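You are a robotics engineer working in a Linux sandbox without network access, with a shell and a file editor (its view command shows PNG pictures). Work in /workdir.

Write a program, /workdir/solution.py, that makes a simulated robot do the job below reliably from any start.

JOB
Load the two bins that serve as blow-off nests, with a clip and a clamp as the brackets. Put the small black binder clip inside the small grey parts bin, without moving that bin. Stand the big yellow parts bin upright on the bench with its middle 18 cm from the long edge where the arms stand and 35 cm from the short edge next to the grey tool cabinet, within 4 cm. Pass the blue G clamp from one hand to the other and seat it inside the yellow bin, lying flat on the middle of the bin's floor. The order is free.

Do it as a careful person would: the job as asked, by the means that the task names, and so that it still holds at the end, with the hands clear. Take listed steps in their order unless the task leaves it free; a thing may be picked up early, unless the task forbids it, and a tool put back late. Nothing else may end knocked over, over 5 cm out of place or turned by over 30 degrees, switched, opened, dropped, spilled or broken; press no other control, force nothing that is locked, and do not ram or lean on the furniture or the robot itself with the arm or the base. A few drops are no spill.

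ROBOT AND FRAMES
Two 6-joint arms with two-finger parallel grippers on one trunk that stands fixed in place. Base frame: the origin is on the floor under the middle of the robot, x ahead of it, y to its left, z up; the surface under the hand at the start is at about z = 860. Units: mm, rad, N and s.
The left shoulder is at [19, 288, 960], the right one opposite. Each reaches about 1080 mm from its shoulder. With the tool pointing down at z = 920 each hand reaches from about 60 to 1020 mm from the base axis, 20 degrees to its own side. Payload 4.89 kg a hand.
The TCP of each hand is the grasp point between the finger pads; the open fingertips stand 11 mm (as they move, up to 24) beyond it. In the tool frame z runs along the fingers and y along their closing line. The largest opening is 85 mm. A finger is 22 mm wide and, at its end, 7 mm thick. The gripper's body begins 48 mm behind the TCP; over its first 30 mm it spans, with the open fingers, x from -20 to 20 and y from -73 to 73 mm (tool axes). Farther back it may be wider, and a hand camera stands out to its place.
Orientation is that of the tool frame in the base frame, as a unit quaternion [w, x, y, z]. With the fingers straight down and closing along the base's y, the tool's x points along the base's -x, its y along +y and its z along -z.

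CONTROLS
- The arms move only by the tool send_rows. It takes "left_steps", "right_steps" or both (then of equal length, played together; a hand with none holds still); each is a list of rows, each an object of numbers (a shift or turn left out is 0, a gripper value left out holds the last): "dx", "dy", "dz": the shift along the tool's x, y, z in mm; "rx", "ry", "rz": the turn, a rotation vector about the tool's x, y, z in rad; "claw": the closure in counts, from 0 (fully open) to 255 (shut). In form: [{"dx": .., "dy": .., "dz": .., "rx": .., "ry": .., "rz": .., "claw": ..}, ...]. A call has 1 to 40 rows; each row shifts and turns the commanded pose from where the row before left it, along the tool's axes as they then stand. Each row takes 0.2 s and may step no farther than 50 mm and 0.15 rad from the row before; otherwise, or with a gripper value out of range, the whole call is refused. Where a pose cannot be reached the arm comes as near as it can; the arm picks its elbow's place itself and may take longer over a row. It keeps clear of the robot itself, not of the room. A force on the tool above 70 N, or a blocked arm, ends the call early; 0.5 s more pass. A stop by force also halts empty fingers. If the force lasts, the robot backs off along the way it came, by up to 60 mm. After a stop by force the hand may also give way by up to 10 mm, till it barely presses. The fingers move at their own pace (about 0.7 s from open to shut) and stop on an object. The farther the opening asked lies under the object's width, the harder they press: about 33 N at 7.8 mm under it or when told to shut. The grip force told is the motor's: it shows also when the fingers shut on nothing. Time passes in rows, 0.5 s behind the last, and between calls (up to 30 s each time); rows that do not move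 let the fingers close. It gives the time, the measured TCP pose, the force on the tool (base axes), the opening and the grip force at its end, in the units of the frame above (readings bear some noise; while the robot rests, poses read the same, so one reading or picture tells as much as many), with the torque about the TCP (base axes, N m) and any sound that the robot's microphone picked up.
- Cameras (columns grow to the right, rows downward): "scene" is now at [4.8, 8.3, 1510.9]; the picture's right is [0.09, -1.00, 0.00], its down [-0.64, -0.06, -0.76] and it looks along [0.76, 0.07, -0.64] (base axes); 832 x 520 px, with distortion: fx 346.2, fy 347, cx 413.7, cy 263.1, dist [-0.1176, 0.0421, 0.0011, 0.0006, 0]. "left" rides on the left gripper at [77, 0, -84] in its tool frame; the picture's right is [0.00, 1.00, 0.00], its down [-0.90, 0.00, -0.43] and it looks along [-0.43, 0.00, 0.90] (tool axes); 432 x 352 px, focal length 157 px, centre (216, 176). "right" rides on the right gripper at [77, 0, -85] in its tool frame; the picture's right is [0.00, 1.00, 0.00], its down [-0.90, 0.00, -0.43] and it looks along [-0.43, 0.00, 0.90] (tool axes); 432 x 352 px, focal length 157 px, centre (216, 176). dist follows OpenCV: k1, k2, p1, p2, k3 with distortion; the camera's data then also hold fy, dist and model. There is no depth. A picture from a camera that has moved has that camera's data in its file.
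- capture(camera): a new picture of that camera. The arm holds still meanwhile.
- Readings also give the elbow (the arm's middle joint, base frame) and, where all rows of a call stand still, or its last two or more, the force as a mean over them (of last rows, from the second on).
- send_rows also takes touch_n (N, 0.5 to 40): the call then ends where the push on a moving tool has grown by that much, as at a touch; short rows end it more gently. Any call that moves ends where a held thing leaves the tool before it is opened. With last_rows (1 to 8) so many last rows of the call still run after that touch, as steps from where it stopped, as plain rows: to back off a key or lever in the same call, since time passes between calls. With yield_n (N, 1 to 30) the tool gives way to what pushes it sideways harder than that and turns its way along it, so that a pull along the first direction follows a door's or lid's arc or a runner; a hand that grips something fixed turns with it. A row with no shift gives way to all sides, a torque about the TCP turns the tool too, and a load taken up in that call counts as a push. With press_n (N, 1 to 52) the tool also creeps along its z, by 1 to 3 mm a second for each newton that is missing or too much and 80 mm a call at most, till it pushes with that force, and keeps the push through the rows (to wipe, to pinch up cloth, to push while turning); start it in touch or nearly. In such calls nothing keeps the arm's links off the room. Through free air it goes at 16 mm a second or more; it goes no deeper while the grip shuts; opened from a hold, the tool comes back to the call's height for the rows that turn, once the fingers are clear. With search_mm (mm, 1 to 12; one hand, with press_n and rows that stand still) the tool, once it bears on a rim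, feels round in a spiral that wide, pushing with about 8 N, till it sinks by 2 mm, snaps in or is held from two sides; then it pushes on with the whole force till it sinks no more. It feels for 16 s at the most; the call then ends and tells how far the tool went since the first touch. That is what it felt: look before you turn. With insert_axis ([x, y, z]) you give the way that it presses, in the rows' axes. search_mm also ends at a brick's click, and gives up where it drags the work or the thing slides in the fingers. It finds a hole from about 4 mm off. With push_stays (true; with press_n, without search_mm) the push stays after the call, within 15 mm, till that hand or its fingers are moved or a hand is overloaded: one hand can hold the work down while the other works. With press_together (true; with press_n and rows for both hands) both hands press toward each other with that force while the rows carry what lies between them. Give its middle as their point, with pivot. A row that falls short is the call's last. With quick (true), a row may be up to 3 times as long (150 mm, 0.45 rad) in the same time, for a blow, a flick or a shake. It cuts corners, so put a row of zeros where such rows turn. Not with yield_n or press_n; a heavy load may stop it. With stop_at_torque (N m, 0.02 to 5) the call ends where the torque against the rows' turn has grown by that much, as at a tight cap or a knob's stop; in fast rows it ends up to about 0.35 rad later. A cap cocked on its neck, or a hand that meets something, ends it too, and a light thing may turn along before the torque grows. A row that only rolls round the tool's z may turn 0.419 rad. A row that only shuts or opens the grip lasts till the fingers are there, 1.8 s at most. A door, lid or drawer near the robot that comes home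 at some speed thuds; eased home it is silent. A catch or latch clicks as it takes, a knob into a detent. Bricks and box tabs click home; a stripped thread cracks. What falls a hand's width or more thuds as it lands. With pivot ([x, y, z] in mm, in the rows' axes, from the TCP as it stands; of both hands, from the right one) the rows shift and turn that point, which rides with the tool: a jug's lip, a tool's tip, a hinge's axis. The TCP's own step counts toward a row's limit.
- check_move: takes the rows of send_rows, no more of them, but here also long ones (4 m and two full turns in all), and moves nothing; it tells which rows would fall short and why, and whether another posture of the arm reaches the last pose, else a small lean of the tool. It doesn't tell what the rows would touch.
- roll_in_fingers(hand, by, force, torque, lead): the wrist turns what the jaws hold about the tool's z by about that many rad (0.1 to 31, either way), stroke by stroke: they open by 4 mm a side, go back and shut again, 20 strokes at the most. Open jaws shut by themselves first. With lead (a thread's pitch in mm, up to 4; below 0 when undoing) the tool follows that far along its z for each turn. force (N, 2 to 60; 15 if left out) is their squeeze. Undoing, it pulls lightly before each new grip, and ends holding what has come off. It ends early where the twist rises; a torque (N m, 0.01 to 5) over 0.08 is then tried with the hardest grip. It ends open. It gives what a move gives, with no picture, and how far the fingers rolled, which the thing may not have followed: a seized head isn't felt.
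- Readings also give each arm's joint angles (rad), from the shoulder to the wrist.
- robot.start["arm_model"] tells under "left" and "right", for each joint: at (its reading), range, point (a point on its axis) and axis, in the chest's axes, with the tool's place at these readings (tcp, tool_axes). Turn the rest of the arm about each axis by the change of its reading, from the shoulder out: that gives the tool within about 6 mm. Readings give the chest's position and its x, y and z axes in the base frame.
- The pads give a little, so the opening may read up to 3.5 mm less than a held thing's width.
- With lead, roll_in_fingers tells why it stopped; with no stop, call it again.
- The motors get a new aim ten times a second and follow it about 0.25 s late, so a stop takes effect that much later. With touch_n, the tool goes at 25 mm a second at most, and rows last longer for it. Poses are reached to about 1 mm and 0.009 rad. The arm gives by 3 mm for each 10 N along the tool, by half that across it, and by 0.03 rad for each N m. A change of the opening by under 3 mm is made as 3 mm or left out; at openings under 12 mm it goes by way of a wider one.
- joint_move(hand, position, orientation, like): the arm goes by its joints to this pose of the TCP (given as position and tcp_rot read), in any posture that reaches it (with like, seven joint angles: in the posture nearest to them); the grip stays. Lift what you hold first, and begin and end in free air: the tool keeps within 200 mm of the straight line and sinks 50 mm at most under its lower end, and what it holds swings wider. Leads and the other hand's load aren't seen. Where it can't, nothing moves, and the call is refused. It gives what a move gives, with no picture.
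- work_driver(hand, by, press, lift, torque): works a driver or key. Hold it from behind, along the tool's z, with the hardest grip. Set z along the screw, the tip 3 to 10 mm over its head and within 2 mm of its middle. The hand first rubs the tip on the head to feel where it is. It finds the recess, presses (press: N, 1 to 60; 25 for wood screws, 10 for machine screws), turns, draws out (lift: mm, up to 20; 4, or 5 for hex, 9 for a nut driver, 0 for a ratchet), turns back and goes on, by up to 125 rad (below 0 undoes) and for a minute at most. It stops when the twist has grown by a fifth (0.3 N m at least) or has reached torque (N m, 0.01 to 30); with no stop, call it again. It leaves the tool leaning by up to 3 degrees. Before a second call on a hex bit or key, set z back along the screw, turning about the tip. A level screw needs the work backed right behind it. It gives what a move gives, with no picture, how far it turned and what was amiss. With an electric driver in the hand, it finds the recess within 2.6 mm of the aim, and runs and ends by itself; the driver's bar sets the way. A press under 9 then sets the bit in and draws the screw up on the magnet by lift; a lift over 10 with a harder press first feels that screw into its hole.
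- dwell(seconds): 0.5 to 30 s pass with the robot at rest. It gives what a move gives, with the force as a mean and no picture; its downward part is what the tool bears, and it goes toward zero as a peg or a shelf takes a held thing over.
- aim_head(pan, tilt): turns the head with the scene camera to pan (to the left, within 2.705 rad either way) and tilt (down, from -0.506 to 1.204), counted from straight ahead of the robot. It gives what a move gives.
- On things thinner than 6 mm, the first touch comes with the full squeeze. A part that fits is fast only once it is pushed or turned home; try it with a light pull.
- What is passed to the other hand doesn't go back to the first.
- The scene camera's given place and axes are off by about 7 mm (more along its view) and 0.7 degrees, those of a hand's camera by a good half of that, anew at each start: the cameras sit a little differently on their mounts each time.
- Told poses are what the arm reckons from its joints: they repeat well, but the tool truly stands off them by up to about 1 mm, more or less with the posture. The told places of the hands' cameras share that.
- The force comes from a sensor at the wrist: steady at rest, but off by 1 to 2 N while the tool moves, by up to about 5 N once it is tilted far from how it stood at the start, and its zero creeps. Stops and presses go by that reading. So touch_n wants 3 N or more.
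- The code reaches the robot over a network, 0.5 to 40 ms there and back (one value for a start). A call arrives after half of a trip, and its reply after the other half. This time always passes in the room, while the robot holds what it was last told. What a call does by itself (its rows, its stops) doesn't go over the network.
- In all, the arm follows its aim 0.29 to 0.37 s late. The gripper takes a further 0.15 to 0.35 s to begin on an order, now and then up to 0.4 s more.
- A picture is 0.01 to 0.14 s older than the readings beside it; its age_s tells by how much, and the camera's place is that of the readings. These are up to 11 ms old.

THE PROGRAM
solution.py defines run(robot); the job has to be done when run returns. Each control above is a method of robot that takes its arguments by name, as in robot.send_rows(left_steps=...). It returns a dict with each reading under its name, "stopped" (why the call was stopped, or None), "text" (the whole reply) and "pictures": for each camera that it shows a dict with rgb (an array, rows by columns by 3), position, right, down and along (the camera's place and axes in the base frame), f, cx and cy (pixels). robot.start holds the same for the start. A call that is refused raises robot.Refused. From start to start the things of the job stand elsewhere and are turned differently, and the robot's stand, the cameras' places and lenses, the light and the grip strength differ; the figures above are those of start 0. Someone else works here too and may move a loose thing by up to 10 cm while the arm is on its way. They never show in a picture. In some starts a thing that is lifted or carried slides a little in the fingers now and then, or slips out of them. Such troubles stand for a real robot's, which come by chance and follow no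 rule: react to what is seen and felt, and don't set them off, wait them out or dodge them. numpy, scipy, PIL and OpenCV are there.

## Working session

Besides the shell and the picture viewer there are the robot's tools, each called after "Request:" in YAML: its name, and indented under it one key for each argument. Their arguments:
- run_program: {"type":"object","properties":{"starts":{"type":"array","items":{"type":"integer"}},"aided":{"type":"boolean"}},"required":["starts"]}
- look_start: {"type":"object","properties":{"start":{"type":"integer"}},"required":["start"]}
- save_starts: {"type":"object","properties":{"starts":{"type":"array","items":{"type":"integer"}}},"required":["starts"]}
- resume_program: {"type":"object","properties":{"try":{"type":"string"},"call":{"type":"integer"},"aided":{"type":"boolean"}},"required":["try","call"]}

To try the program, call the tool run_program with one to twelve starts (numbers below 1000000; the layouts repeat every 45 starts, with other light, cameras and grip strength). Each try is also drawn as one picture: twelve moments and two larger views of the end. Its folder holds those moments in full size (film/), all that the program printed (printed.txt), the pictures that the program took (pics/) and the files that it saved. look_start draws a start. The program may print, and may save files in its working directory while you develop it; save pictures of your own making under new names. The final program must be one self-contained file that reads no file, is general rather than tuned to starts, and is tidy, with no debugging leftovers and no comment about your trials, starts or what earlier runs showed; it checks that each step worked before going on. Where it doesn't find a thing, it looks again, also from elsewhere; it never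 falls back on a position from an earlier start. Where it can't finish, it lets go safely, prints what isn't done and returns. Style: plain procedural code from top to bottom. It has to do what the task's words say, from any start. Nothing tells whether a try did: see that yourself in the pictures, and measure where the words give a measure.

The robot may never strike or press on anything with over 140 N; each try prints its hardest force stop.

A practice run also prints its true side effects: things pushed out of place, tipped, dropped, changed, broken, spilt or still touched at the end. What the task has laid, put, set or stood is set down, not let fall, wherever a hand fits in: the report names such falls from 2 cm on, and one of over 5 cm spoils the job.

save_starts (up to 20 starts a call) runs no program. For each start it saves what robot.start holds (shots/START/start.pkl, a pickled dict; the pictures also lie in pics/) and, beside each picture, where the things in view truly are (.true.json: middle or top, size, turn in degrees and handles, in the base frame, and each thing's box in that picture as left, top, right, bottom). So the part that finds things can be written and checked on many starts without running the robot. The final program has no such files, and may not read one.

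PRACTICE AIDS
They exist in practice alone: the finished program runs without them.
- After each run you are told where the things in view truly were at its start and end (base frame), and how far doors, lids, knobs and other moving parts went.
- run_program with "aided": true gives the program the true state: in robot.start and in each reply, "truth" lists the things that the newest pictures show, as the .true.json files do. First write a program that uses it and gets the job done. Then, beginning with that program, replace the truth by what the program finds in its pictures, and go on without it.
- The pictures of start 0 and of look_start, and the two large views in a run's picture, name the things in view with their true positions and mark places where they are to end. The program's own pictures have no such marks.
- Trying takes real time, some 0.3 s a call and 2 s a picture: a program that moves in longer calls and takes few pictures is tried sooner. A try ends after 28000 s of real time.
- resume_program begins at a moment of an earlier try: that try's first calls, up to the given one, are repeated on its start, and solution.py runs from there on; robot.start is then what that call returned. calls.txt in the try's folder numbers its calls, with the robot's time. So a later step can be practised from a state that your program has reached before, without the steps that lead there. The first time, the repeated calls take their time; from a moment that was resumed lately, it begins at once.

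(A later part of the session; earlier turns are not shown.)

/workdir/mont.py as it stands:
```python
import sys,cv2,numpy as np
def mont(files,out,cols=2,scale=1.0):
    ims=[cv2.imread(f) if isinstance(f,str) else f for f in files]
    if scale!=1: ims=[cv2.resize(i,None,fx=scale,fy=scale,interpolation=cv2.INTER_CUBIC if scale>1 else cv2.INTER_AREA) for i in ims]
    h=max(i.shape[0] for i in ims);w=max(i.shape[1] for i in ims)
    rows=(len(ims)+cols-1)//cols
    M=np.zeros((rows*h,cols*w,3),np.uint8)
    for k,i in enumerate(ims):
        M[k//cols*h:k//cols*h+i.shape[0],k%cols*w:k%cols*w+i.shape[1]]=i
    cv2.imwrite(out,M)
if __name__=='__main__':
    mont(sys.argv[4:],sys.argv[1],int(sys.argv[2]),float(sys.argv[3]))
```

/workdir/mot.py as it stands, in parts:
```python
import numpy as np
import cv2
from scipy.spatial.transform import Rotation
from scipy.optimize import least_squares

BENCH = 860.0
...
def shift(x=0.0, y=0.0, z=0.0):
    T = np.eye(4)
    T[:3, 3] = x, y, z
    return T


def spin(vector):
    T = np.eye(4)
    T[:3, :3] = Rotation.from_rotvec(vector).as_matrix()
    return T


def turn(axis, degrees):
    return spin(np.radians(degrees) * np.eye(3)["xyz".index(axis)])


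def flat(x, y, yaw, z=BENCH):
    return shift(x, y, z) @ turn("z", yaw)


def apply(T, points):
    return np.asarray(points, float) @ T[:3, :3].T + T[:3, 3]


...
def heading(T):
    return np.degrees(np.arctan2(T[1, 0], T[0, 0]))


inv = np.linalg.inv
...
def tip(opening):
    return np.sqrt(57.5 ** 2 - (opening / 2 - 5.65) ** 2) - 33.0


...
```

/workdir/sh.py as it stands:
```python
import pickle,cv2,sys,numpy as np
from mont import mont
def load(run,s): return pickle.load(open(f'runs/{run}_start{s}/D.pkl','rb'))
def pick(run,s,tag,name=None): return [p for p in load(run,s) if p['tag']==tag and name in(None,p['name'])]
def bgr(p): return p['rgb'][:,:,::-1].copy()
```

```bash
cd /workdir; python3 - <<'E'
from sh import *
for s in (7,0):
  for p in load('008',s):
    f=cv2.GaussianBlur(p['rgb'].astype(np.float32),(0,0),1)
    r,g,b=f[...,0],f[...,1],f[...,2]
    m=(r>b*1.12)&(r>35)&(b>.36*r)
    if p['name']=='left' or s==0 and p['name']=='right' and p['tag'] in('survey','clip','grey'): print(s,p['name'],p['tag'],np.median(f[m],0).astype(int),round((r[m]>250).mean(),2),end=' | ')
L=[bgr(p) for p in load('008',7) if p['name']=='left'][:9]+[bgr(p) for p in load('008',7) if p['name']=='right'][:7]
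mont(L,'v/m1.png',4,0.9)
print(load('008',7)[0].keys())
E
```

```text
7 left survey [244 206 149] 0.39 | 7 left survey [251 214 155] 0.57 | 7 left survey [240 201 147] 0.31 | 7 left survey [244 205 149] 0.43 | 7 left clamp [252 218 159] 0.59 | 7 left clamp [229 191 139] 0.1 | 7 left clamp [215 180 131] 0.07 | 7 left staged [223 187 137] 0.16 | 7 left lean [177 152 115] 0.17 | 7 left held [168 144 111] 0.13 | 7 left passed [204 173 128] 0.25 | 0 left survey [143 122  98] 0.0 | 0 left survey [130 111  89] 0.0 | 0 left survey [133 114  92] 0.0 | 0 left survey [140 119  96] 0.0 | 0 right survey [149 129 100] 0.0 | 0 right survey [140 121  96] 0.0 | 0 right survey [132 114  89] 0.0 | 0 right survey [143 124  98] 0.0 | 0 right clip [144 125 100] 0.0 | 0 right clip [139 120  96] 0.0 | 0 right grey [141 122  97] 0.0 | 0 right grey [129 111  89] 0.0 | 0 left clamp [132 113  90] 0.0 | 0 left clamp [133 113  90] 0.0 | 0 left clamp [128 109  88] 0.0 | 0 left staged [140 119  96] 0.0 | 0 left lean [125 107  86] 0.0 | 0 left held [120 103  84] 0.0 | 0 left passed [126 107  86] 0.0 | dict_keys(['position', 'right', 'down', 'along', 'f', 'cx', 'cy', 'age_s', 'rgb', 'name', 'tag', 'truth', 'tools', 'widths'])
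```

View /workdir/v/m1.png

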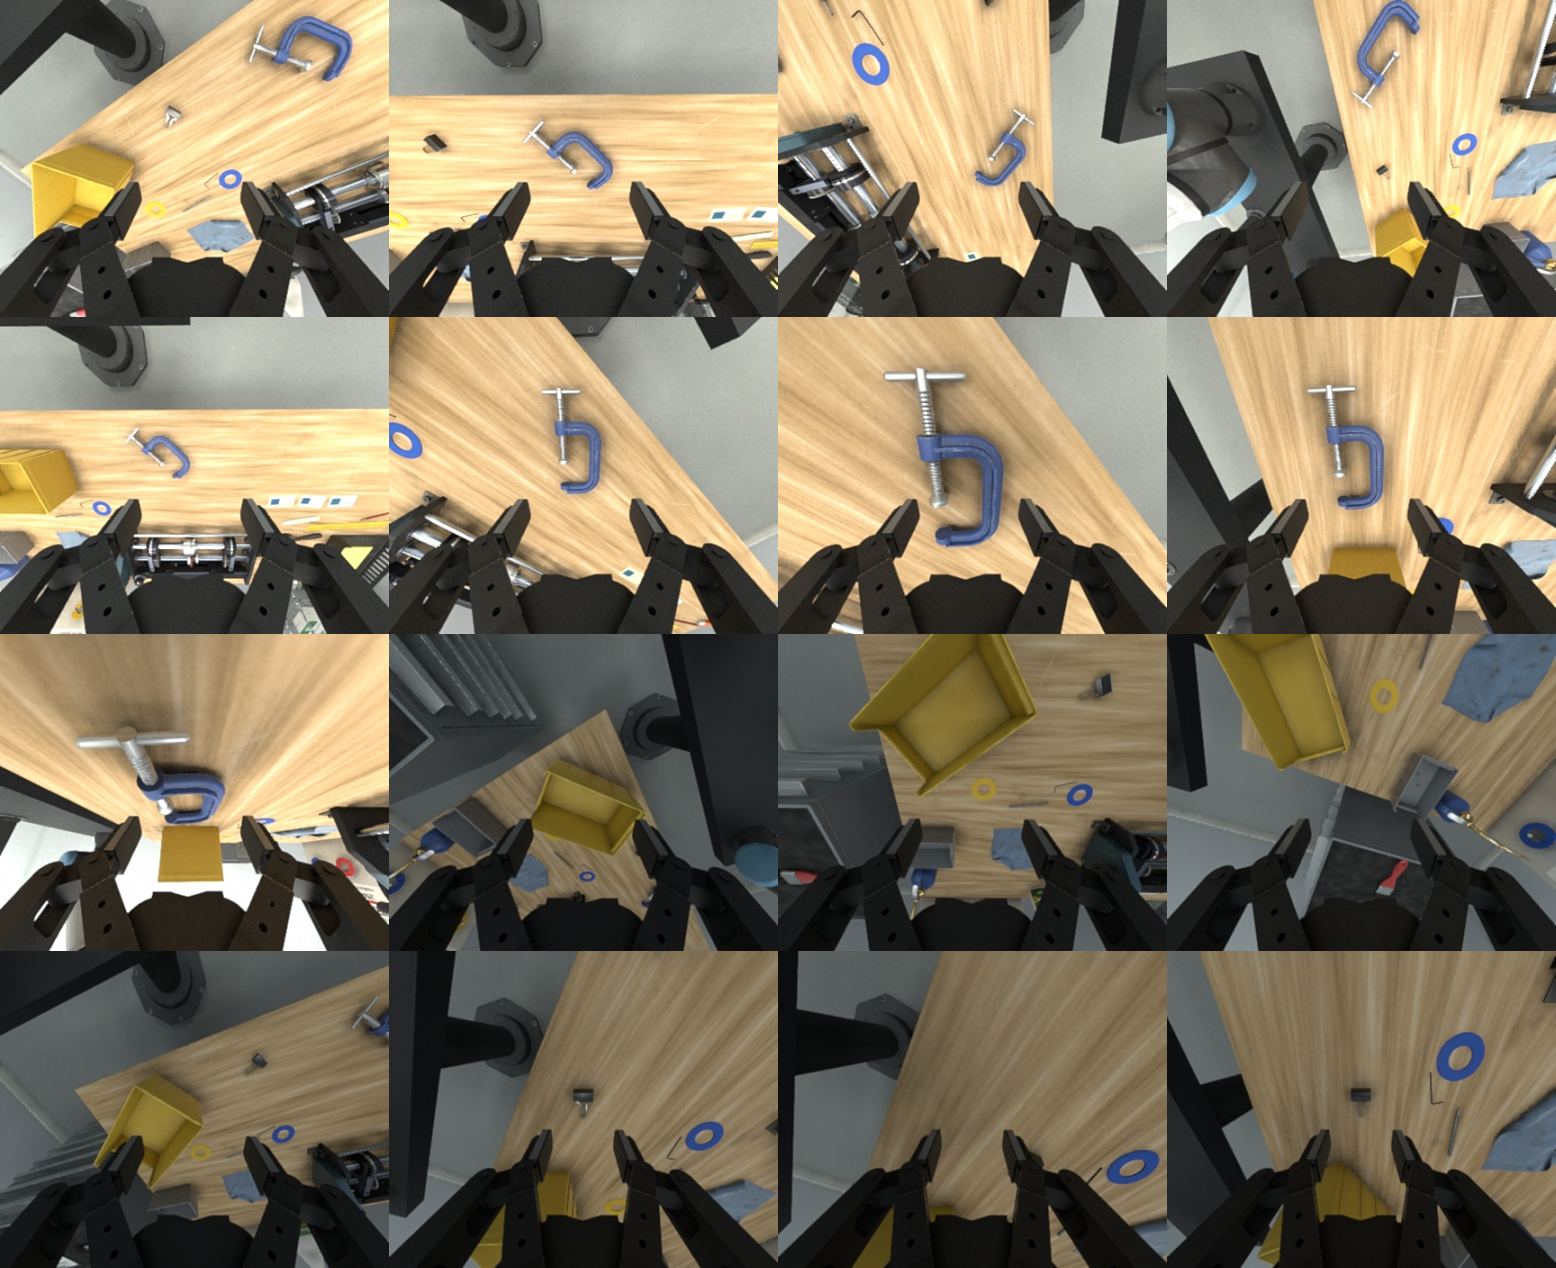

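```bash
cd /workdir; cat > shp.py <<'E'


# ---------------------------------------------------------------- shapes of the things and of the hand

def block(x0, x1, y0, y1, z0, z1):
    return np.array([(x, y, z) for x in (x0, x1) for y in (y0, y1) for z in (z0, z1)], float)


def tube(path, radius):
    """Convex pieces of a round bar along a level-ish path."""
    path = np.array(path, float)
    along = np.gradient(path, axis=0)
    across = np.cross([0, 0, 1], along) / np.hypot(along[:, :1], along[:, 1:2])
    angles = np.arange(12)[:, None] * np.pi / 6
    rings = [p + radius * (np.cos(angles) * a + np.sin(angles) * [0, 0, 1]) for p, a in zip(path, across)]
    return [np.vstack(pair) for pair in zip(rings, rings[1:])]


def bin_shape(colour, x, y, top, front, lip, wing):
    """A bin with its low front wall toward -y: half sizes at the rim, heights, rear lip and front wings."""
    slabs = [block(-x, x, -y, -y + 2.5, 0, front), block(-x, x, y - lip, y, 0, top)]
    for s in (-1, 1):
        slabs += [block(s * x, s * (x - 2.5), -y, y, 0, top), block(s * x, s * (x - wing), -y, -y + 2.5, 0, top)]
    slabs.append(block(-x, x, -y, y, 0, 2.5))
    for slab in slabs:
        slab[:, :2] *= 1 - 0.034 * (top - slab[:, 2:]) / np.array([x, y])
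    return {"parts": {colour: slabs}, "top": top, "rest": np.eye(4)}


def clamp_shape(rest):
    bend = np.radians(np.linspace(0, 90, 5))
    path = [(-36.5, -14), *zip(-7.5 - 29 * np.cos(bend), 10 + 29 * np.sin(bend)),
            *zip(57.5 + 29 * np.sin(bend), 10 + 29 * np.cos(bend)), (86.5, -18)]
    frame = tube([(x, y, 12.4 - 0.044 * y) for x, y in path], 10.7)
    frame += tube([(-47.5, -20, 13.3), (-25, -20, 13.3)], 13) + tube([(75, -20, 13.3), (85, -20, 13.3)], 11)
    screw = tube([(-97, -20, 13.3), (-50, -20, 13.3)], 5.5) + tube([(-23, -20, 13.3), (29, -20, 13.3)], 5.5)
    screw += tube([(-92.5, -49.5, 14.6), (-92.5, 10, 12)], 2.7)
    return {"parts": {"blue": [apply(rest, p) for p in frame], "steel": [apply(rest, p) for p in screw]},
            "top": 27, "rest": rest}


def clip_shape(rest):
    body = np.array([(x, y, z) for x in (-16, 16) for y, z in ((-11.5, 0), (-11.5, 17), (11.5, 8), (11.5, 5))], float)
    wires = [block(x - 0.7, x + 0.7, 13, 38, 5, 9) for x in (-6, 6)]
    return {"parts": {"black": [apply(rest, body)], "steel": [apply(rest, w) for w in wires]},
            "top": apply(rest, np.vstack([body, *wires]))[:, 2].max(), "rest": rest}


MIRROR = np.diag([1.0, -1.0, 1.0, 1.0])
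SHAPES = {
    "yellow bin": [bin_shape("yellow", 75, 117.5, 125, 69, 12.5, 11)],
    "grey bin": [bin_shape("grey", 50, 80, 75, 42, 13, 9)],
    "clamp": [clamp_shape(np.eye(4)), clamp_shape(MIRROR)],
    "clip": [clip_shape(np.eye(4)), clip_shape(shift(0, 8.5, 11.5) @ turn("x", 90)),
             clip_shape(shift(-8.5, 0, 16) @ turn("y", 90))],
}


def hand_pieces(opening):
    """Convex pieces of a gripper in its tool frame; the last three are its body and its camera's boxes."""
    half, end, knuckle = opening / 2, tip(opening), 62 + 0.14 * opening
    pieces = []
    for s in (-1, 1):
        pieces.append(block(-11, 11, s * half, s * (half + 7), end, end - 37))
        root = block(-14, 14, s * half, s * (half + 30), end - 44, end - 48)
        pieces.append(np.vstack([root, block(-11, 11, s * half, s * (half + 9), end - 22, end - 37)]))
        pieces.append(np.vstack([root, block(-20, 20, s * 7, s * knuckle, -64, -78)]))
    body = [(38 * np.cos(a), 42 * np.sin(a), z) for a in np.arange(12) * np.pi / 6 for z in (-76, -200)]
    return pieces + [np.array(body), block(-56, -30, -16, 16, -82, -122), block(55, 104, -17, 17, -82, -118)]
E
cat > vis0.py <<'E'


# ---------------------------------------------------------------- pictures

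FINE = 3
mounts = {"left": np.zeros(7), "right": np.zeros(7)}
wood = {}


def camera_of(picture, error=None):
    """Pose and focal length of a picture's camera, corrected for how it truly sits on its mount."""
    error = mounts[picture["hand"]] if error is None else error
    T = np.eye(4)
    T[:3] = np.array([picture[k] for k in ("right", "down", "along", "position")]).T
    return T @ shift(*error[:3]) @ spin(error[3:6]), picture["f"] * (1 + error[6])


def project(picture, points, camera=None):
    T, f = camera or camera_of(picture)
    local = (np.asarray(points, float) - T[:3, 3]) @ T[:3, :3]
    return f * local[..., :2] / np.maximum(local[..., 2:], 5.0) + [picture["cx"] - 0.5, picture["cy"] - 0.5]


def on_level(picture, pixels, z, camera=None):
    T, f = camera or camera_of(picture)
    rays = (np.asarray(pixels, float) - [picture["cx"] - 0.5, picture["cy"] - 0.5]) / f @ T[:3, :2].T + T[:3, 2]
    return T[:3, 3] + rays * (z - T[2, 3]) / np.minimum(rays[..., 2:], -1e-3)


def look_up(picture, image, points):
    pixels = project(picture, points).astype(np.float32)
    return cv2.remap(image.astype(np.float32), pixels[..., 0], pixels[..., 1], cv2.INTER_LINEAR)


def cover(picture, pieces, T, grow=0):
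    """The pixels that these convex pieces cover."""
    mask = np.zeros(picture["rgb"].shape[:2], np.uint8)
    camera = camera_of(picture)
    for piece in pieces:
        outline = cv2.convexHull(np.round(project(picture, apply(T, piece), camera) * 16).astype(np.int32))
        cv2.fillConvexPoly(mask, outline, 1, cv2.LINE_8, 4)
    return cv2.dilate(mask, np.ones((2 * grow + 1,) * 2, np.uint8)) > 0
E
cat > st1.py <<'E'
exec(open('mot.py').read()+open('shp.py').read()+open('vis0.py').read())
from sh import *
def tp(t):
    T=flat(t['centre'][0],t['centre'][1],t['yaw'])
    return T@shift(0,-13.5,0) if 'clip' in t['name'] else T
def key(t): return {'binder clip':'clip','g clamp':'clamp'}.get(t['name']) or (t['name']=='parts bin' and ('yellow bin' if t['size'][0]==150 else 'grey bin'))
if __name__=='__main__':
  for s in (0,2,3,5,7,8):
    D=load('008',s)
    for h in('left','right'):
        acc={}
        for p in D:
            if p['name']!=h or p['tag'] not in('survey','clip','grey','bin','clamp','staged','end'): continue
            p['hand']=h
            hm=cover(p,hand_pieces(p['widths'][h])[:7],p['tools'][h],6)
            f=cv2.GaussianBlur(p['rgb'].astype(np.float32),(0,0),.7)+6
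            F=np.dstack([np.log(f[...,2]/f[...,0]),np.log(f[...,1]/f[...,0]),np.log(f.sum(2))])
            occ=hm.copy()
            for t in p['truth']:
                k=key(t)
                if not k or t['foot_top_z'][0]>866: continue
                pcs=list(SHAPES[k][0]['parts'].values())[0]
                m=cover(p,pcs,tp(t)); occ|=cover(p,pcs,tp(t),8)
                m=cv2.erode(m.astype('uint8'),np.ones((9,9) if 'bin' in k else (5,5)))>0
                acc.setdefault(k,[]).append(F[m&~hm])
            m=cover(p,[block(400,540,-150,550,0,0)],shift(z=860))&~occ
            acc.setdefault('wood',[]).append(F[m])
        ref=np.median(np.vstack(acc['wood']),0)
        o=''
        for k in('wood','yellow bin','grey bin','clamp','clip'):
            if k in acc and len(np.vstack(acc[k]))>20:
                q=np.percentile(np.vstack(acc[k])-ref,[3,50,97],axis=0)
                o+=' %s u%.2f,%.2f,%.2f v%.2f L%.1f,%.1f|'%(k[:4],*q[:,0],q[1,1],q[0,2],q[2,2])
        print(s,h[0],o)
E
python3 st1.py
```

```text
0 l  wood u-0.05,0.00,0.12 v0.00 L-0.4,0.2| yell u-0.92,-0.75,0.25 v-0.05 L-1.6,0.0| grey u0.17,0.22,0.25 v0.07 L-0.9,-0.6| clam u0.36,0.92,1.11 v0.31 L-1.1,-0.3| clip u0.01,0.30,0.44 v0.11 L-1.1,-0.2|
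0 r  wood u-0.06,0.00,0.09 v0.00 L-0.2,0.1| yell u-1.00,-0.66,-0.23 v-0.03 L-0.8,-0.1| grey u0.16,0.47,0.51 v0.17 L-1.2,-0.3| clam u0.34,0.93,1.19 v0.31 L-1.1,-0.4| clip u-0.04,0.09,0.46 v0.02 L-1.6,-0.1|
2 l  wood u-0.06,0.00,0.09 v0.00 L-0.4,0.1| yell u-1.19,-0.74,-0.54 v-0.07 L-0.6,-0.0| grey u-0.62,0.18,0.40 v0.05 L-0.7,-0.2| clam u0.36,0.92,1.11 v0.30 L-1.0,-0.3| clip u-0.08,0.17,0.43 v0.08 L-2.4,0.0|
2 r  wood u-0.06,0.00,0.08 v0.00 L-0.3,0.1| yell u-1.12,-0.72,-0.29 v-0.05 L-0.8,-0.0| grey u0.16,0.46,0.49 v0.17 L-1.2,-0.2| clam u0.66,0.95,1.17 v0.32 L-1.0,-0.3| clip u-0.76,0.39,0.45 v0.14 L-1.4,-0.2|
3 l  wood u-0.06,0.00,0.12 v0.00 L-0.3,0.2| yell u-0.97,-0.76,0.34 v-0.07 L-1.6,-0.3| grey u0.17,0.23,0.42 v0.09 L-0.9,-0.2| clam u0.42,0.95,1.18 v0.33 L-1.0,-0.3| clip u0.06,0.41,0.46 v0.15 L-1.3,-0.5|
3 r  wood u-0.07,0.00,0.46 v0.00 L-1.7,0.2| yell u-1.08,-0.66,0.04 v-0.03 L-0.7,0.1| grey u0.15,0.47,0.51 v0.17 L-1.3,-0.2| clam u-0.04,0.77,1.13 v0.24 L-1.7,-0.0| clip u0.03,0.36,0.46 v0.12 L-1.6,0.0|
5 l  wood u-0.06,0.00,0.14 v0.00 L-0.3,0.2| yell u-1.07,-0.73,0.23 v-0.07 L-1.7,0.0| grey u0.24,0.27,0.30 v0.10 L-0.7,-0.5| clam u0.05,0.91,1.12 v0.30 L-1.0,-0.0|
5 r  wood u-0.05,0.00,0.10 v0.00 L-0.2,0.2| yell u-0.97,-0.64,0.22 v-0.03 L-0.7,0.0| grey u0.09,0.46,0.48 v0.17 L-1.3,-0.1| clam u-0.04,0.88,1.12 v0.28 L-1.0,-0.2| clip u0.02,0.43,0.47 v0.15 L-1.3,-0.1|
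7 l  wood u-0.06,0.00,0.27 v0.00 L-0.4,0.2| yell u-0.91,-0.69,0.23 v-0.04 L-1.5,0.0| grey u0.18,0.24,0.46 v0.08 L-1.5,-0.2| clam u0.24,0.91,1.09 v0.31 L-0.8,-0.2| clip u-0.11,0.26,0.42 v0.10 L-1.4,0.1|
7 r  wood u-0.05,0.00,0.08 v0.00 L-0.2,0.1| yell u-1.06,-0.69,0.20 v-0.03 L-1.7,-0.0| grey u0.12,0.48,0.51 v0.18 L-1.2,-0.2| clam u0.43,0.82,1.06 v0.27 L-0.9,-0.2| clip u-0.07,0.42,0.49 v0.15 L-1.6,-0.1|
8 l  wood u-0.06,-0.00,0.26 v0.00 L-0.4,0.2| yell u-1.08,-0.76,0.26 v-0.05 L-1.7,-0.2| grey u0.18,0.28,0.39 v0.09 L-1.8,-0.7| clam u0.02,0.91,1.10 v0.30 L-0.8,-0.1| clip u-0.06,0.19,0.45 v0.08 L-1.4,-0.1|
8 r  wood u-0.06,0.00,0.10 v0.00 L-0.2,0.2| yell u-1.07,-0.68,0.20 v-0.03 L-1.6,0.1| grey u0.18,0.47,0.50 v0.17 L-1.0,-0.1| clam u0.14,0.91,1.23 v0.30 L-0.9,-0.2| clip u-0.66,0.43,0.48 v0.15 L-1.7,-0.0|
```

```bash
cd /workdir; cat > vis.py <<'E'


# ---------------------------------------------------------------- pictures and what they show

FINE = 3
mounts = {"left": np.zeros(7), "right": np.zeros(7)}
wood = {}
world = {}


def camera_of(picture, error=None):
    """Pose and focal length of a picture's camera, corrected for how it truly sits on its mount."""
    error = mounts[picture["hand"]] if error is None else error
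    T = np.eye(4)
    T[:3] = np.array([picture[k] for k in ("right", "down", "along", "position")]).T
    return T @ shift(*error[:3]) @ spin(error[3:6]), picture["f"] * (1 + error[6])


def project(picture, points, camera=None):
    T, f = camera or camera_of(picture)
    local = (np.asarray(points, float) - T[:3, 3]) @ T[:3, :3]
    return f * local[..., :2] / np.maximum(local[..., 2:], 5.0) + [picture["cx"] - 0.5, picture["cy"] - 0.5]


def on_level(picture, pixels, z, camera=None):
    T, f = camera or camera_of(picture)
    rays = (np.asarray(pixels, float) - [picture["cx"] - 0.5, picture["cy"] - 0.5]) / f @ T[:3, :2].T + T[:3, 2]
    return T[:3, 3] + rays * (z - T[2, 3]) / np.minimum(rays[..., 2:], -1e-3)


def bench_grid(x0, x1, y0, y1, step):
    return np.stack(np.meshgrid(np.arange(x0, x1, step), np.arange(y0, y1, step), BENCH, indexing="ij"), -1)[:, :, 0]


def look_up(picture, image, points):
    pixels = project(picture, points).astype(np.float32)
    return cv2.remap(image.astype(np.float32), pixels[..., 0], pixels[..., 1], cv2.INTER_LINEAR)


def outline(picture, pieces, T, camera=None, scale=1):
    """The mask of what convex pieces cover in a picture enlarged by scale, and the window that it fills."""
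    pixels = (project(picture, apply(T, np.vstack(pieces)), camera) + 0.5) * scale - 0.5
    size = np.array(picture["rgb"].shape[1::-1]) * scale
    low, high = np.clip(pixels.min(0) - 1, 0, size - 1).astype(int), np.clip(pixels.max(0) + 2, 1, size).astype(int)
    mask = np.zeros((high - low)[::-1], np.uint8)
    corners = np.round(np.clip(pixels - low, -3e4, 3e4) * 16).astype(np.int32)
    for piece in np.split(corners, np.cumsum([len(p) for p in pieces[:-1]], dtype=int)):
        cv2.fillConvexPoly(mask, cv2.convexHull(piece), 1, cv2.LINE_8, 4)
    return mask, np.s_[low[1]:high[1], low[0]:high[0]]


def cover(picture, pieces, T, grow=0):
    image = np.zeros(picture["rgb"].shape[:2], np.uint8)
    mask, window = outline(picture, pieces, T)
    image[window] = mask
    return cv2.dilate(image, np.ones((2 * grow + 1,) * 2, np.uint8)) > 0


def hands_in(picture):
    """Where the robot's own grippers hide the view."""
    hidden = np.zeros(picture["rgb"].shape[:2], bool)
    for hand, (T, opening) in picture["hands"].items():
        pieces = hand_pieces(opening)
        if hand == picture["hand"]:
            hidden |= cover(picture, pieces[:-2], T, 5)
        elif (apply(inv(camera_of(picture)[0]) @ T, np.vstack(pieces))[:, 2] > 10).all():
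            hidden |= cover(picture, pieces, T, 3)
    return hidden


def tint_and_light(picture):
    """Blueness and brightness of each pixel, in logarithms and counted from those of the bench's wood."""
    smooth = cv2.GaussianBlur(picture["rgb"].astype(np.float32), (0, 0), 0.7) + 6
    tint0, light0 = wood.get(picture["hand"], (0, 0))
    tint = np.log(smooth[..., 2] / smooth[..., 0]) - tint0
    return np.where(smooth[..., 0] > 250, np.minimum(tint, 0), tint), np.log(smooth.sum(2)) - light0


def vote(value, limit, softness):
    return np.clip((value - limit) / softness, -1, 1)


def wood_votes(picture):
    """For each pixel 1 on bare wood, -1 on something else, 0 where the view is hidden."""
    tint, light = tint_and_light(picture)
    votes = np.minimum(vote(-tint, -0.2, 0.08), vote(light, -0.9, 0.2))
    return votes * ((tint > -0.2) & ~hands_in(picture))


def colour_votes(picture, name):
    """For each colour of a thing: 1 on pixels of that colour, -1 on others, 0 where nothing can be told."""
    tint, light = tint_and_light(picture)
    hidden = hands_in(picture)
    yellow, blue = vote(-tint, 0.3, 0.15), vote(tint, 0.6, 0.15)
    if name == "yellow bin":
        return {"yellow": np.where(hidden, 0, yellow)}
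    pixels = np.dstack(np.indices(tint.shape)[::-1])
    spots = apply(inv(world["bench"]), on_level(picture, pixels, BENCH))
    plain = ~hidden & (spots[..., :2].min(2) > 3)
    grey = np.minimum(vote(tint, 0.14, 0.07), -vote(tint, 0.65, 0.1))
    dark = vote(-light, 0.75, 0.2)
    if name == "clamp":
        return {"blue": np.where(hidden, np.maximum(blue, 0), blue), "steel": np.maximum(grey, dark) * plain}
    plain &= yellow < 0
    if name == "grey bin":
        return {"grey": np.maximum(grey, np.minimum(dark, -blue)) * plain}
    black = np.maximum(grey, dark) * plain
    if "grey bin" in world:
        shape, T = world["grey bin"]
        black[cover(picture, shape["parts"]["grey"], T, 2)] = 0
    return {"black": black, "steel": np.maximum(black, 0.3 * vote(light, 0.2, 0.1) * plain)}


def calibrate(pictures):
    """Find how a hand's camera sits on its mount, from the wood grain seen in pictures from several places."""
    hand = pictures[0]["hand"]
    samples = []
    for picture in pictures:
        images = (~hands_in(picture) & (picture["rgb"][..., 0] < 245), *tint_and_light(picture))
        clear, tint, light = (look_up(picture, i, bench_grid(420, 660, -100, 550, 5)) for i in images)
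        samples.append(np.c_[tint[clear > 0.9], light[clear > 0.9]])
    samples = np.vstack(samples)
    counts, edges = np.histogram(samples[:, 0], np.arange(-0.8, -0.15, 0.04))
    wood[hand] = np.median(samples[abs(samples[:, 0] - edges[counts.argmax()] - 0.02) < 0.1], axis=0)

    step, half = 1.5, 16
    grid = bench_grid(270, 900, *((0, 700) if hand == "left" else (-400, 300)), step)
    for reach in (18, 5, 3):
        views = []
        for picture in pictures:
            bare = (look_up(picture, wood_votes(picture), grid) > 0.5).astype(np.float32)
            grain = look_up(picture, tint_and_light(picture)[1], grid)
            grain -= cv2.GaussianBlur(grain * bare, (0, 0), 5) / (cv2.GaussianBlur(bare, (0, 0), 5) + 1e-3)
            views.append((picture, grain * bare, cv2.erode(bare, np.ones((2 * half + 5,) * 2)) > 0))
        matches = []
        for (first, grain_a, bare_a), (second, grain_b, bare_b) in itertools.combinations(views, 2):
            found = []
            edge = half + reach
            for i, j in edge + half * np.argwhere((bare_a & bare_b)[edge:-edge - 1:half, edge:-edge - 1:half]):
                fits = cv2.matchTemplate(grain_b[i - edge:i + edge + 1, j - edge:j + edge + 1],
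                                         grain_a[i - half:i + half + 1, j - half:j + half + 1], cv2.TM_CCOEFF_NORMED)
                u, v = np.unravel_index(fits.argmax(), fits.shape)
                if fits[u, v] < 0.7 or not (0 < u < 2 * reach and 0 < v < 2 * reach):
                    continue
                peak = fits[u - 1:u + 2, v - 1:v + 2].astype(float)
                slope = np.array([peak[2, 1] - peak[0, 1], peak[1, 2] - peak[1, 0]]) / 2
                mixed = (peak[0, 2] + peak[2, 0] - peak[0, 0] - peak[2, 2]) / 4
                bend = np.array([[2 * peak[1, 1] - peak[2, 1] - peak[0, 1], mixed],
                                 [mixed, 2 * peak[1, 1] - peak[1, 2] - peak[1, 0]]])
                if np.linalg.eigvalsh(bend)[0] > 1e-4:
                    offset = np.clip(np.linalg.solve(bend, slope), -1, 1) + [u - reach, v - reach]
                    found.append((project(first, grid[i, j]), project(second, grid[i, j] + [*offset * step, 0]),
                                  np.linalg.cholesky(bend / np.trace(bend)).T))
            if found:
                matches.append((first, second, *map(np.array, zip(*found))))

        spread = np.array([5, 5, 5, 0.008, 0.008, 0.008, 0.015])

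        def misfit(error):
            gaps = [error / spread * 0.3]
            for first, second, pixels_a, pixels_b, weights in matches:
                gap = (on_level(first, pixels_a, BENCH, camera_of(first, error))
                       - on_level(second, pixels_b, BENCH, camera_of(second, error)))
                gaps.append(np.einsum("nij,nj->ni", weights, gap[:, :2]).ravel())
            return np.concatenate(gaps)

        for scale in (4, 0.7):
            result = least_squares(misfit, mounts[hand], loss="cauchy", f_scale=scale, x_scale=spread)
            mounts[hand] = result.x
    return len(result.fun), np.median(abs(result.fun)), np.linalg.inv(result.jac.T@result.jac)


def climb(score, steps, fineness=0.03):
    """The offsets, within a few steps of zero, that give the highest score; and that score."""
    steps = np.array(steps, float)
    simplex = np.vstack([np.zeros(len(steps)), np.eye(len(steps))])
    result = minimize(lambda v: -score(v * steps), simplex[0], method="Nelder-Mead",
                      options={"initial_simplex": simplex, "xatol": fineness, "fatol": np.inf})
    return result.x * steps, -result.fun


def find_bench(pictures):
    """The frame of the bench's near right corner, x across the bench and y along its long edge."""
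    grid = bench_grid(150, 900, -600, 650, 3)
    votes = sum(look_up(picture, wood_votes(picture), grid) for picture in pictures)
    corner = flat(420, -250, 0)
    for steps in ((-40, -40, 2), (8, 8, 1)):
        best, _ = climb(lambda v: np.sum(votes * vote(apply(inv(corner @ flat(*v, 0)), grid)[..., :2].min(2), 0, 3)), steps)
        corner = corner @ flat(*best, 0)
    return corner


def views_of(name, pictures):
    views = []
    for picture in pictures:
        votes = colour_votes(picture, name)
        fine = {c: cv2.resize(v.astype(np.float32), None, fx=FINE, fy=FINE) for c, v in votes.items()}
        views.append((picture, camera_of(picture), votes, fine))
    return views


def agreement(views, shape, T):
    """The votes for a shape standing at T."""
    total = 0.0
    for picture, camera, _, fine in views:
        for colour, pieces in shape["parts"].items():
            mask, window = outline(picture, pieces, T, camera, FINE)
            total += cv2.mean(fine[colour][window], mask)[0] * cv2.countNonZero(mask)
    return total / FINE ** 2


def quality(views, shape, T):
    """Near 1 if a picture shows most of the shape at T, and the pictures show its colour there but not around it."""
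    colour, pieces = next(iter(shape["parts"].items()))
    inner, outer, shown = [], [], 0
    for picture, camera, votes, _ in views:
        inside = cover(picture, pieces, T)
        around = cover(picture, pieces, T, 6) & ~cover(picture, sum(shape["parts"].values(), []), T, 2)
        inner.append(votes[colour][inside])
        outer.append(votes[colour][around])
        in_frame = np.mean((abs(project(picture, apply(T, np.vstack(pieces))) / [picture["cx"], picture["cy"]] - 1) < 1).all(1))
        shown = max(shown, in_frame * np.count_nonzero(inner[-1]) / max(30, inside.sum()))
    inner, outer = np.concatenate(inner), np.concatenate(outer)
    contrast = inner.sum() / (abs(inner).sum() + 1) - outer.sum() / (abs(outer).sum() + 1)
    return contrast / 2 * min(1, shown / 0.5)


def places_like(views, shape):
    """The places on the bench where a picture shows a patch of the shape's colour and about its size."""
    colour, pieces = next(iter(shape["parts"].items()))
    places = []
    for picture, camera, votes, _ in views:
        patches = cv2.morphologyEx((votes[colour] > 0).astype(np.uint8), cv2.MORPH_OPEN, np.ones((3, 3)))
        _, _, stats, centres = cv2.connectedComponentsWithStats(patches)
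        for area, centre in zip(stats[1:, cv2.CC_STAT_AREA], centres[1:]):
            place = on_level(picture, centre, BENCH + min(0.6 * shape["top"], 80))
            x, y, _ = apply(inv(world["bench"]), place)
            if area > 20 and -20 < x < 720 and -20 < y < 1100:
                share = area / max(1, outline(picture, pieces, flat(*place[:2], 0), camera)[0].sum())
                if 0.25 < share < 2.5:
                    places.append((abs(np.log(share)), place))
    distinct = []
    for _, place in sorted(places, key=lambda entry: entry[0]):
        if all(np.linalg.norm(place - other) > 15 + 0.3 * shape["top"] for other in distinct):
            distinct.append(place)
    return distinct[:8]


def settle(views, shape, T, step, fineness):
    offsets, score = climb(lambda v: agreement(views, shape, T @ flat(*v, 0)), (step, step, 6), fineness)
    return score, shape, T @ flat(*offsets, 0)


def find(name, pictures, level=BENCH):
    """Look for a thing at rest in these pictures; if it is there, note its shape and pose in world."""
    views = views_of(name, pictures)
    shapes = SHAPES[name]
    step = 4 + shapes[0]["top"] / 10
    groups = []
    for place in places_like(views, shapes[0]):
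        guesses = []
        for shape in shapes:
            middle = np.vstack(next(iter(shape["parts"].values()))).mean(0) * [1, 1, 0]
            ring = [flat(*place[:2], yaw, level) @ shift(*-middle) for yaw in range(0, 360, 20)]
            scores = np.array([agreement(views, shape, T) for T in ring])
            peaks = np.flatnonzero((scores >= np.roll(scores, 1)) & (scores > np.roll(scores, -1)))
            guesses += [(shape, ring[i]) for i in peaks[np.argsort(-scores[peaks])][:2]]
        groups.append(guesses)
    if name in world:
        shape, T = world[name]
        groups.append([(shape, flat(T[0, 3], T[1, 3], heading(T), level))])
    best = []
    for guesses in filter(None, groups):
        _, shape, T = max((settle(views, *guess, step, 0.15) for guess in guesses), key=lambda fit: fit[0])
        if quality(views, shape, T) > 0.4:
            best += [settle(views, shape, T @ turn("z", yaw), step / 3, 0.03) for yaw in (0, 180)]
    best = [fit for fit in best if quality(views, *fit[1:]) > 0.6]
    if best:
        world[name] = max(best, key=lambda fit: fit[0])[1:]
        if DEBUG is not None: DEBUG[name]=[(round(f[0]),round(quality(views,*f[1:]),2)) for f in sorted(best,key=lambda f:-f[0])]
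    return bool(best)
DEBUG={}
E
sed -i 's/^import numpy as np$/import itertools\n\nimport numpy as np/; s/^from scipy.optimize import least_squares$/from scipy.optimize import least_squares, minimize/' mot.py
cat > lib.py <<'E'
exec(open('mot.py').read()+open('shp.py').read()+open('vis.py').read())
from sh import *
import time
def tp(t):
    T=flat(t['centre'][0],t['centre'][1],t['yaw'])
    return T@shift(0,-13.5,0) if 'clip' in t['name'] else T
def key(t): return {'binder clip':'clip','g clamp':'clamp'}.get(t['name']) or (t['name']=='parts bin' and ('yellow bin' if t['size'][0]==150 else 'grey bin'))
def prep(D):
    for p in D:
        if 'hand' not in p:
            p['hand']=p['name']; p['hands']={h:(p['tools'][h],p['widths'][h]) for h in p['tools']}
    return [p for p in D if p['hand']!='scene']
def tr(p,k):
    for t in p['truth']:
        if key(t)==k: return t
def err(k,t):
    D=inv(tp(t))@world[k][1]
    return '%s v%d d(%.1f,%.1f) a%.1f'%(k[:4],[i for i,s in enumerate(SHAPES[k]) if s is world[k][0]][0],D[0,3],D[1,3],heading(D))
def reset():
    world.clear(); wood.clear()
    for h in mounts: mounts[h]=np.zeros(7)
def draw(p,items,z=2):
    im=cv2.resize(bgr(p),None,fx=z,fy=z,interpolation=cv2.INTER_CUBIC)
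    for pieces,T,col in items:
        m,w=outline(p,pieces,T,None,z); M=np.zeros(im.shape[:2],np.uint8); M[w]=m
        cv2.drawContours(im,cv2.findContours(M,cv2.RETR_LIST,cv2.CHAIN_APPROX_NONE)[0],-1,col,1)
    return im
E
cat > t1.py <<'E'
from lib import *
import lib
M={}
for s in (0,2,3,5,7,8):
    D=prep(load('008',s)); reset()
    S=[p for p in D if p['tag']=='survey']
    for h in('left','right'):
        t0=time.time(); n,r,C=calibrate([p for p in S if p['hand']==h])
        print(s,h,n,round(r,2),np.round(mounts[h]*[1,1,1,57.3,57.3,57.3,100],1),'sd',np.round(np.sqrt(np.diag(C))*.4*[1,1,1,57.3,57.3,57.3,100],2),round(time.time()-t0,1))
    t0=time.time(); world['bench']=B=find_bench(S)
    st=[t for p in load('008',s) for t in p['truth'] if 'strip' in t['name']][0]['top']
    print('  bench',np.round(B[:2,3]-[st[0]-130,st[1]-850],1),round(heading(B),2),round(time.time()-t0,1))
    for k in('yellow bin','grey bin','clamp','clip'):
        t0=time.time(); ok=find(k,S); t=[tr(p,k) for p in S if tr(p,k)]
        print('  ',ok and t and err(k,t[0]),DEBUG.get(k),round(time.time()-t0,1))
    M[s]=(dict(mounts),dict(wood),{k:v if k=='bench' else ([i for i,q in enumerate(SHAPES[k]) if q is v[0]][0],v[1]) for k,v in world.items()})
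pickle.dump(M,open('M008.pkl','wb'))
E
python3 t1.py
```

```text
0 left 1771 0.09 [-3.9 -0.7  0.4  0.2 -0.   0.3 -0.8] sd [0.09 0.1  0.35 0.02 0.01 0.01 0.1 ] 1.4
0 right 783 0.11 [-1.3  0.7  3.8 -0.   0.2  0.2  0.4] sd [0.3  0.22 0.55 0.03 0.04 0.02 0.15] 0.9
  bench [0.2 1.9] 0.01 1.0
   yell v0 d(-0.6,-1.2) a-0.3 [(61340, np.float32(0.94)), (61339, np.float32(0.94)), (54970, np.float32(0.79)), (54945, np.float32(0.79))] 1.4
   grey v0 d(4.3,-6.2) a0.7 [(7603, np.float32(0.94)), (7597, np.float32(0.94)), (7539, np.float32(0.94)), (7537, np.float32(0.94))] 1.5
   clam v0 d(-1.1,0.1) a0.2 [(7977, np.float32(0.86))] 5.2
   clip v2 d(-374.1,-27.8) a-24.7 [(739, np.float32(0.68)), (680, np.float32(0.7)), (323, np.float32(0.86)), (313, np.float32(0.84)), (83, np.float32(0.93)), (77, np.float32(0.8))] 3.5
2 left 1537 0.1 [-2.4 -1.   8.9  0.2 -0.  -0.4 -0.2] sd [0.07 0.13 0.43 0.02 0.01 0.01 0.13] 1.1
2 right 419 0.09 [ 2.4 -2.4 -1.2 -0.2 -0.  -0.1  0.2] sd [0.39 0.3  0.72 0.03 0.04 0.04 0.19] 0.6
  bench [1. 0.] 0.0 0.6
   yell v0 d(0.9,-0.6) a0.0 [(53663, np.float32(0.97)), (53658, np.float32(0.97)), (46527, np.float32(0.84)), (46520, np.float32(0.84))] 1.0
   grey v0 d(2.8,-0.2) a-0.1 [(10123, np.float32(0.96)), (10120, np.float32(0.96)), (9895, np.float32(0.95)), (9894, np.float32(0.95))] 1.3
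   clam v0 d(-0.9,-1.5) a0.7 [(7971, np.float32(0.88)), (7959, np.float32(0.88))] 6.2
   clip v2 d(-238.8,159.1) a-76.6 [(728, np.float32(0.79)), (727, np.float32(0.77)), (678, np.float32(0.67)), (676, np.float32(0.84)), (675, np.float32(0.68)), (662, np.float32(0.83)), (629, np.float32(0.65)), (579, np.float32(0.61)), (449, np.float32(0.68)), (441, np.float32(0.65)), (435, np.float32(0.63)), (424, np.float32(0.7)), (85, np.float32(0.6))] 3.5
3 left 1787 0.13 [ 3.2 -0.6  2.1  0.2  0.   0.3 -0.1] sd [0.1  0.12 0.33 0.02 0.02 0.01 0.1 ] 1.3
3 right 877 0.09 [ -1.8   1.5 -16.3  -0.1   0.3   0.2   0.5] sd [0.27 0.23 0.44 0.03 0.03 0.02 0.13] 0.8
  bench [-0.9 -1. ] 0.0 0.8
   yell v0 d(-1.9,-1.5) a-0.5 [(48658, np.float32(0.96)), (48656, np.float32(0.96)), (48656, np.float32(0.96)), (43433, np.float32(0.85)), (43427, np.float32(0.85)), (43423, np.float32(0.85))] 1.3
   grey v0 d(-2.4,-0.5) a0.6 [(8983, np.float32(0.93)), (8980, np.float32(0.93)), (8788, np.float32(0.91)), (8788, np.float32(0.91))] 1.8
   clam v0 d(-0.5,0.5) a-0.7 [(7719, np.float32(0.88))] 5.6
   clip v1 d(-171.3,163.7) a-19.9 [(846, np.float32(0.6)), (714, np.float32(0.84)), (435, np.float32(0.76)), (398, np.float32(0.74))] 3.3
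5 left 1609 0.13 [ 4.1  0.5 -7.3 -0.1  0.1  0.3 -0.5] sd [0.08 0.12 0.42 0.02 0.01 0.01 0.12] 1.1
5 right 727 0.18 [ 2.4  1.7  2.7 -0.3 -0.1  0.3 -0. ] sd [0.24 0.28 0.61 0.03 0.03 0.03 0.18] 0.7
  bench [-2. 95.] 0.0 0.8
   yell v0 d(1.0,-0.1) a0.7 [(55264, np.float32(0.94)), (50809, np.float32(0.8))] 0.7
   False [(8983, np.float32(0.93)), (8980, np.float32(0.93)), (8788, np.float32(0.91)), (8788, np.float32(0.91))] 1.8
   clam v0 d(-2.5,0.1) a0.4 [(7810, np.float32(0.83))] 4.7
   clip v2 d(145.4,220.7) a20.0 [(633, np.float32(0.61)), (524, np.float32(0.86)), (500, np.float32(0.85))] 3.2
7 left 1503 0.09 [ 3.3  2.3  0.8  0.2 -0.1  0.2 -0.6] sd [0.08 0.13 0.47 0.02 0.01 0.01 0.14] 1.1
7 right 369 0.09 [ 0.2 -1.3 -1.8 -0.1 -0.  -0.3  0.5] sd [0.36 0.36 0.93 0.04 0.04 0.03 0.25] 0.6
  bench [1.  0.1] 0.01 0.7
   yell v0 d(1.6,-1.0) a-0.5 [(53465, np.float32(0.97)), (53460, np.float32(0.97)), (50113, np.float32(0.87)), (50103, np.float32(0.87))] 1.2
   grey v0 d(5.4,-4.2) a-178.7 [(8428, np.float32(0.84)), (8427, np.float32(0.84)), (8426, np.float32(0.84)), (8426, np.float32(0.84)), (8424, np.float32(0.84)), (8423, np.float32(0.84)), (8421, np.float32(0.84)), (8420, np.float32(0.84))] 1.6
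   clam v0 d(-0.6,-1.3) a0.2 [(6844, np.float32(0.86))] 4.3
   clip v0 d(-0.4,1.5) a-3.4 [(808, np.float32(0.84)), (731, np.float32(0.66)), (678, np.float32(0.78)), (514, np.float32(0.7)), (53, np.float32(0.62))] 3.2
8 left 1495 0.09 [ 5.1  3.  -2.1  0.   0.5 -0.1 -0.1] sd [0.1  0.11 0.36 0.02 0.02 0.01 0.11] 1.1
8 right 945 0.09 [-0.4 -1.8 -0.3  0.4 -0.  -0.  -0.3] sd [0.19 0.18 0.5  0.02 0.02 0.02 0.14] 0.8
  bench [0.1 0.9] 0.01 0.8
   yell v0 d(-0.7,-0.6) a-0.5 [(59442, np.float32(0.94)), (59438, np.float32(0.94)), (55562, np.float32(0.84)), (55556, np.float32(0.84))] 1.2
   grey v0 d(-2.5,-6.1) a0.6 [(7384, np.float32(0.81)), (7384, np.float32(0.81)), (6657, np.float32(0.72)), (6651, np.float32(0.72))] 1.5
   clam v0 d(-0.8,-0.4) a-0.0 [(7961, np.float32(0.87))] 5.9
   clip v2 d(-57.1,262.0) a-63.3 [(801, np.float32(0.64)), (722, np.float32(0.64)), (681, np.float32(0.75)), (535, np.float32(0.82)), (531, np.float32(0.81)), (191, np.float32(0.76)), (63, np.float32(0.82)), (55, np.float32(0.66))] 3.7
```

```bash
cd /workdir; cat >> lib.py <<'E'
def restore(s,f='M008.pkl'):
    reset(); m,w,W=pickle.load(open(f,'rb'))[s]; mounts.update(m); wood.update(w)
    for k,v in W.items(): world[k]=v if k=='bench' else (SHAPES[k][v[0]],v[1])
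def items(names=None):
    return [(sum(v[0]['parts'].values(),[]),v[1],(0,0,255)) for k,v in world.items() if k!='bench' and (names is None or k in names)]
def vm(v): return cv2.cvtColor(((v+1)*127).astype('uint8'),cv2.COLOR_GRAY2BGR)
E
python3 - <<'E'
from lib import *
L=[]
for s,idx in((0,(0,5,6)),(8,(2,5,6))):
    restore(s); S=[p for p in prep(load('008',s)) if p['tag']=='survey']
    for i in idx:
        p=S[i]; L+=[draw(p,items(),1),vm(colour_votes(p,'clip')['black'])] if i<4 else [draw(p,items(),1),vm(colour_votes(p,'grey bin')['grey'])]
mont(L,'v/m1.png',4,1)
E
```

```text
(no output)
```

View /workdir/v/m1.png

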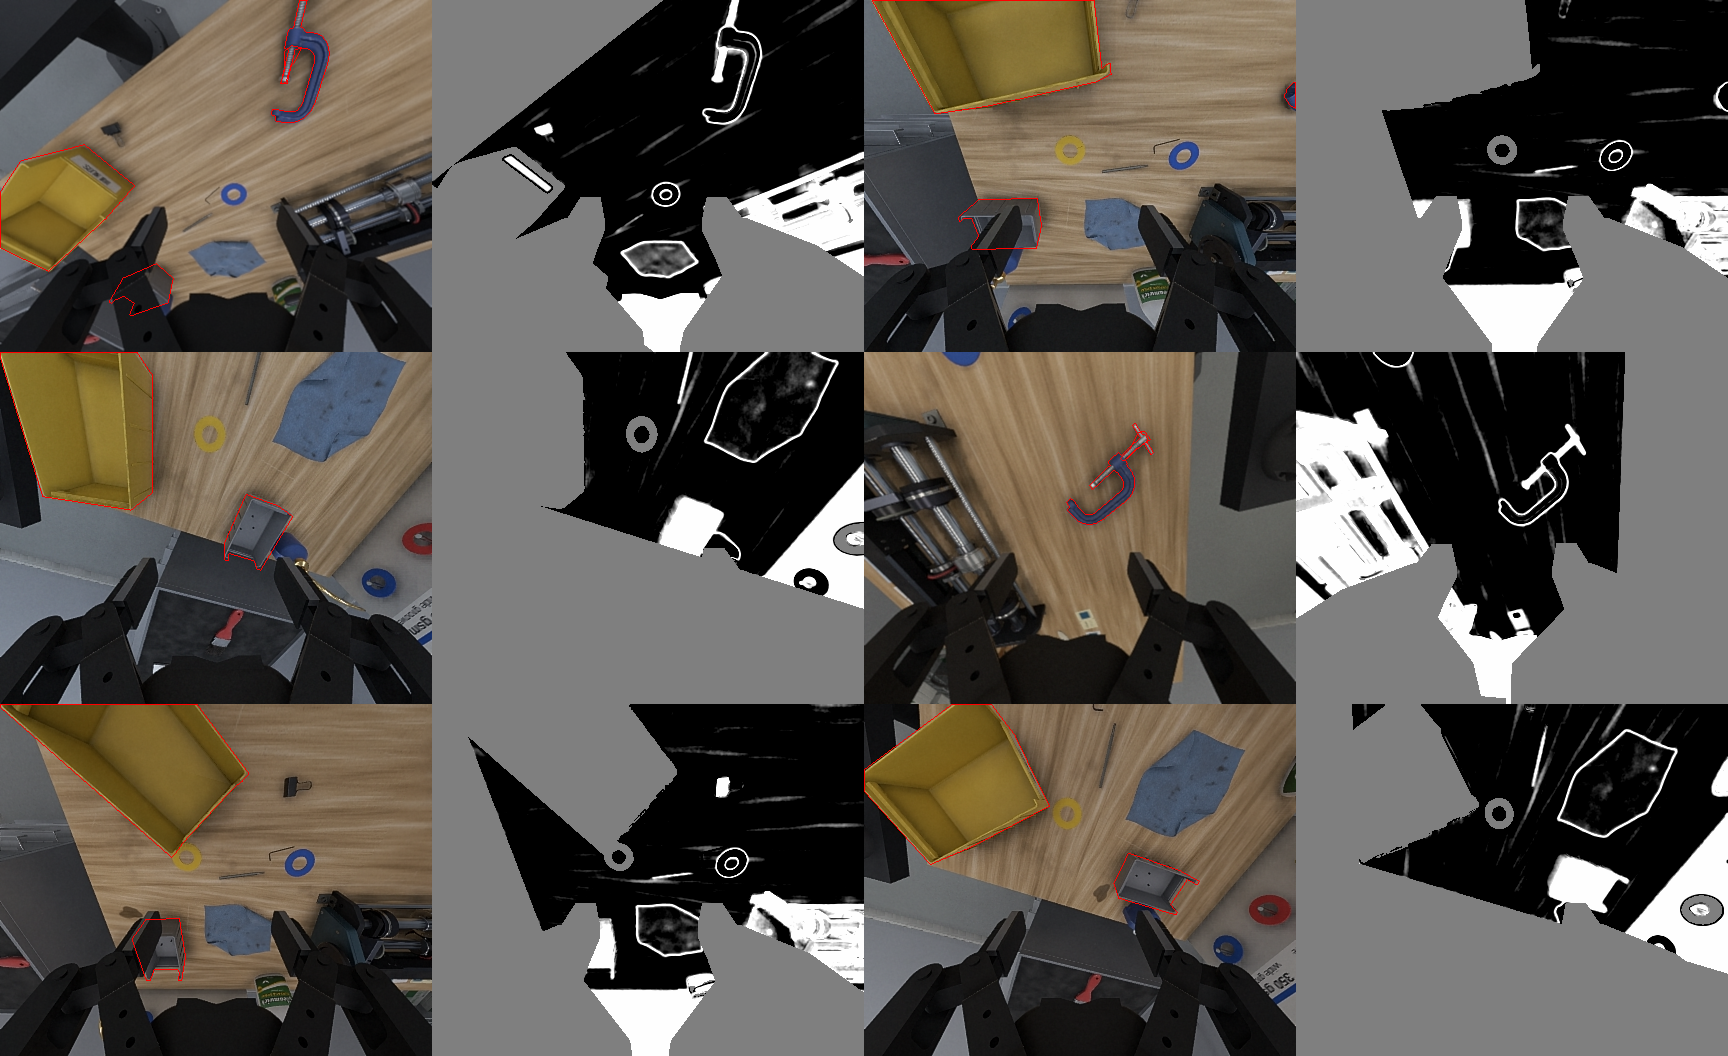

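```bash
cd /workdir; python3 - <<'E'
import re
s=open('shp.py').read()
s=s.replace("""    return pieces + [np.array(body), block(-56""","""    return pieces + [block(-20, 20, -42, 42, -50, -78), np.array(body), block(-56""")
open('shp.py','w').write(s)
s=open('vis.py').read()
s=s.replace("pieces[:-2], T, 5)","pieces[:-3], T, 4)")
open('vis.py','w').write(s)
E
python3 - <<'E'
from lib import *
L=[]
def crop(p,k,z=5,half=42):
    t=tr(p,k); T=tp(t); c=project(p,apply(T,(0,0,SHAPES[k][0]['top']*.7))).astype(int)
    im=draw(p,[(sum(SHAPES[k][0]['parts'].values(),[]),T,(0,0,255))],z)
    im=cv2.copyMakeBorder(im,half*z,half*z,half*z,half*z,0)
    return (255*(im[c[1]*z:(c[1]+2*half)*z,c[0]*z:(c[0]+2*half)*z]/255)**.7).astype('uint8')
for s in (0,2,3,5):
    restore(s); D=prep(load('008',s))
    L.append(crop([p for p in D if p['tag']=='clip'][-1],'clip',6,35))
for s in (0,2,3,5):
    restore(s); D=prep(load('008',s))
    L.append(crop([p for p in D if p['tag']=='clip in'][0],'grey bin',3,70))
for s in (0,2):
    restore(s); D=prep(load('008',s))
    L.append(crop([p for p in D if p['tag']=='clamp' and p['hand']=='left'][-1],'clamp',2,105))
    L.append(crop([p for p in D if p['tag']=='end'][-1],'yellow bin',2,105))
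mont(L,'v/m1.png',4,1)
E
```

```text
(no output)
```

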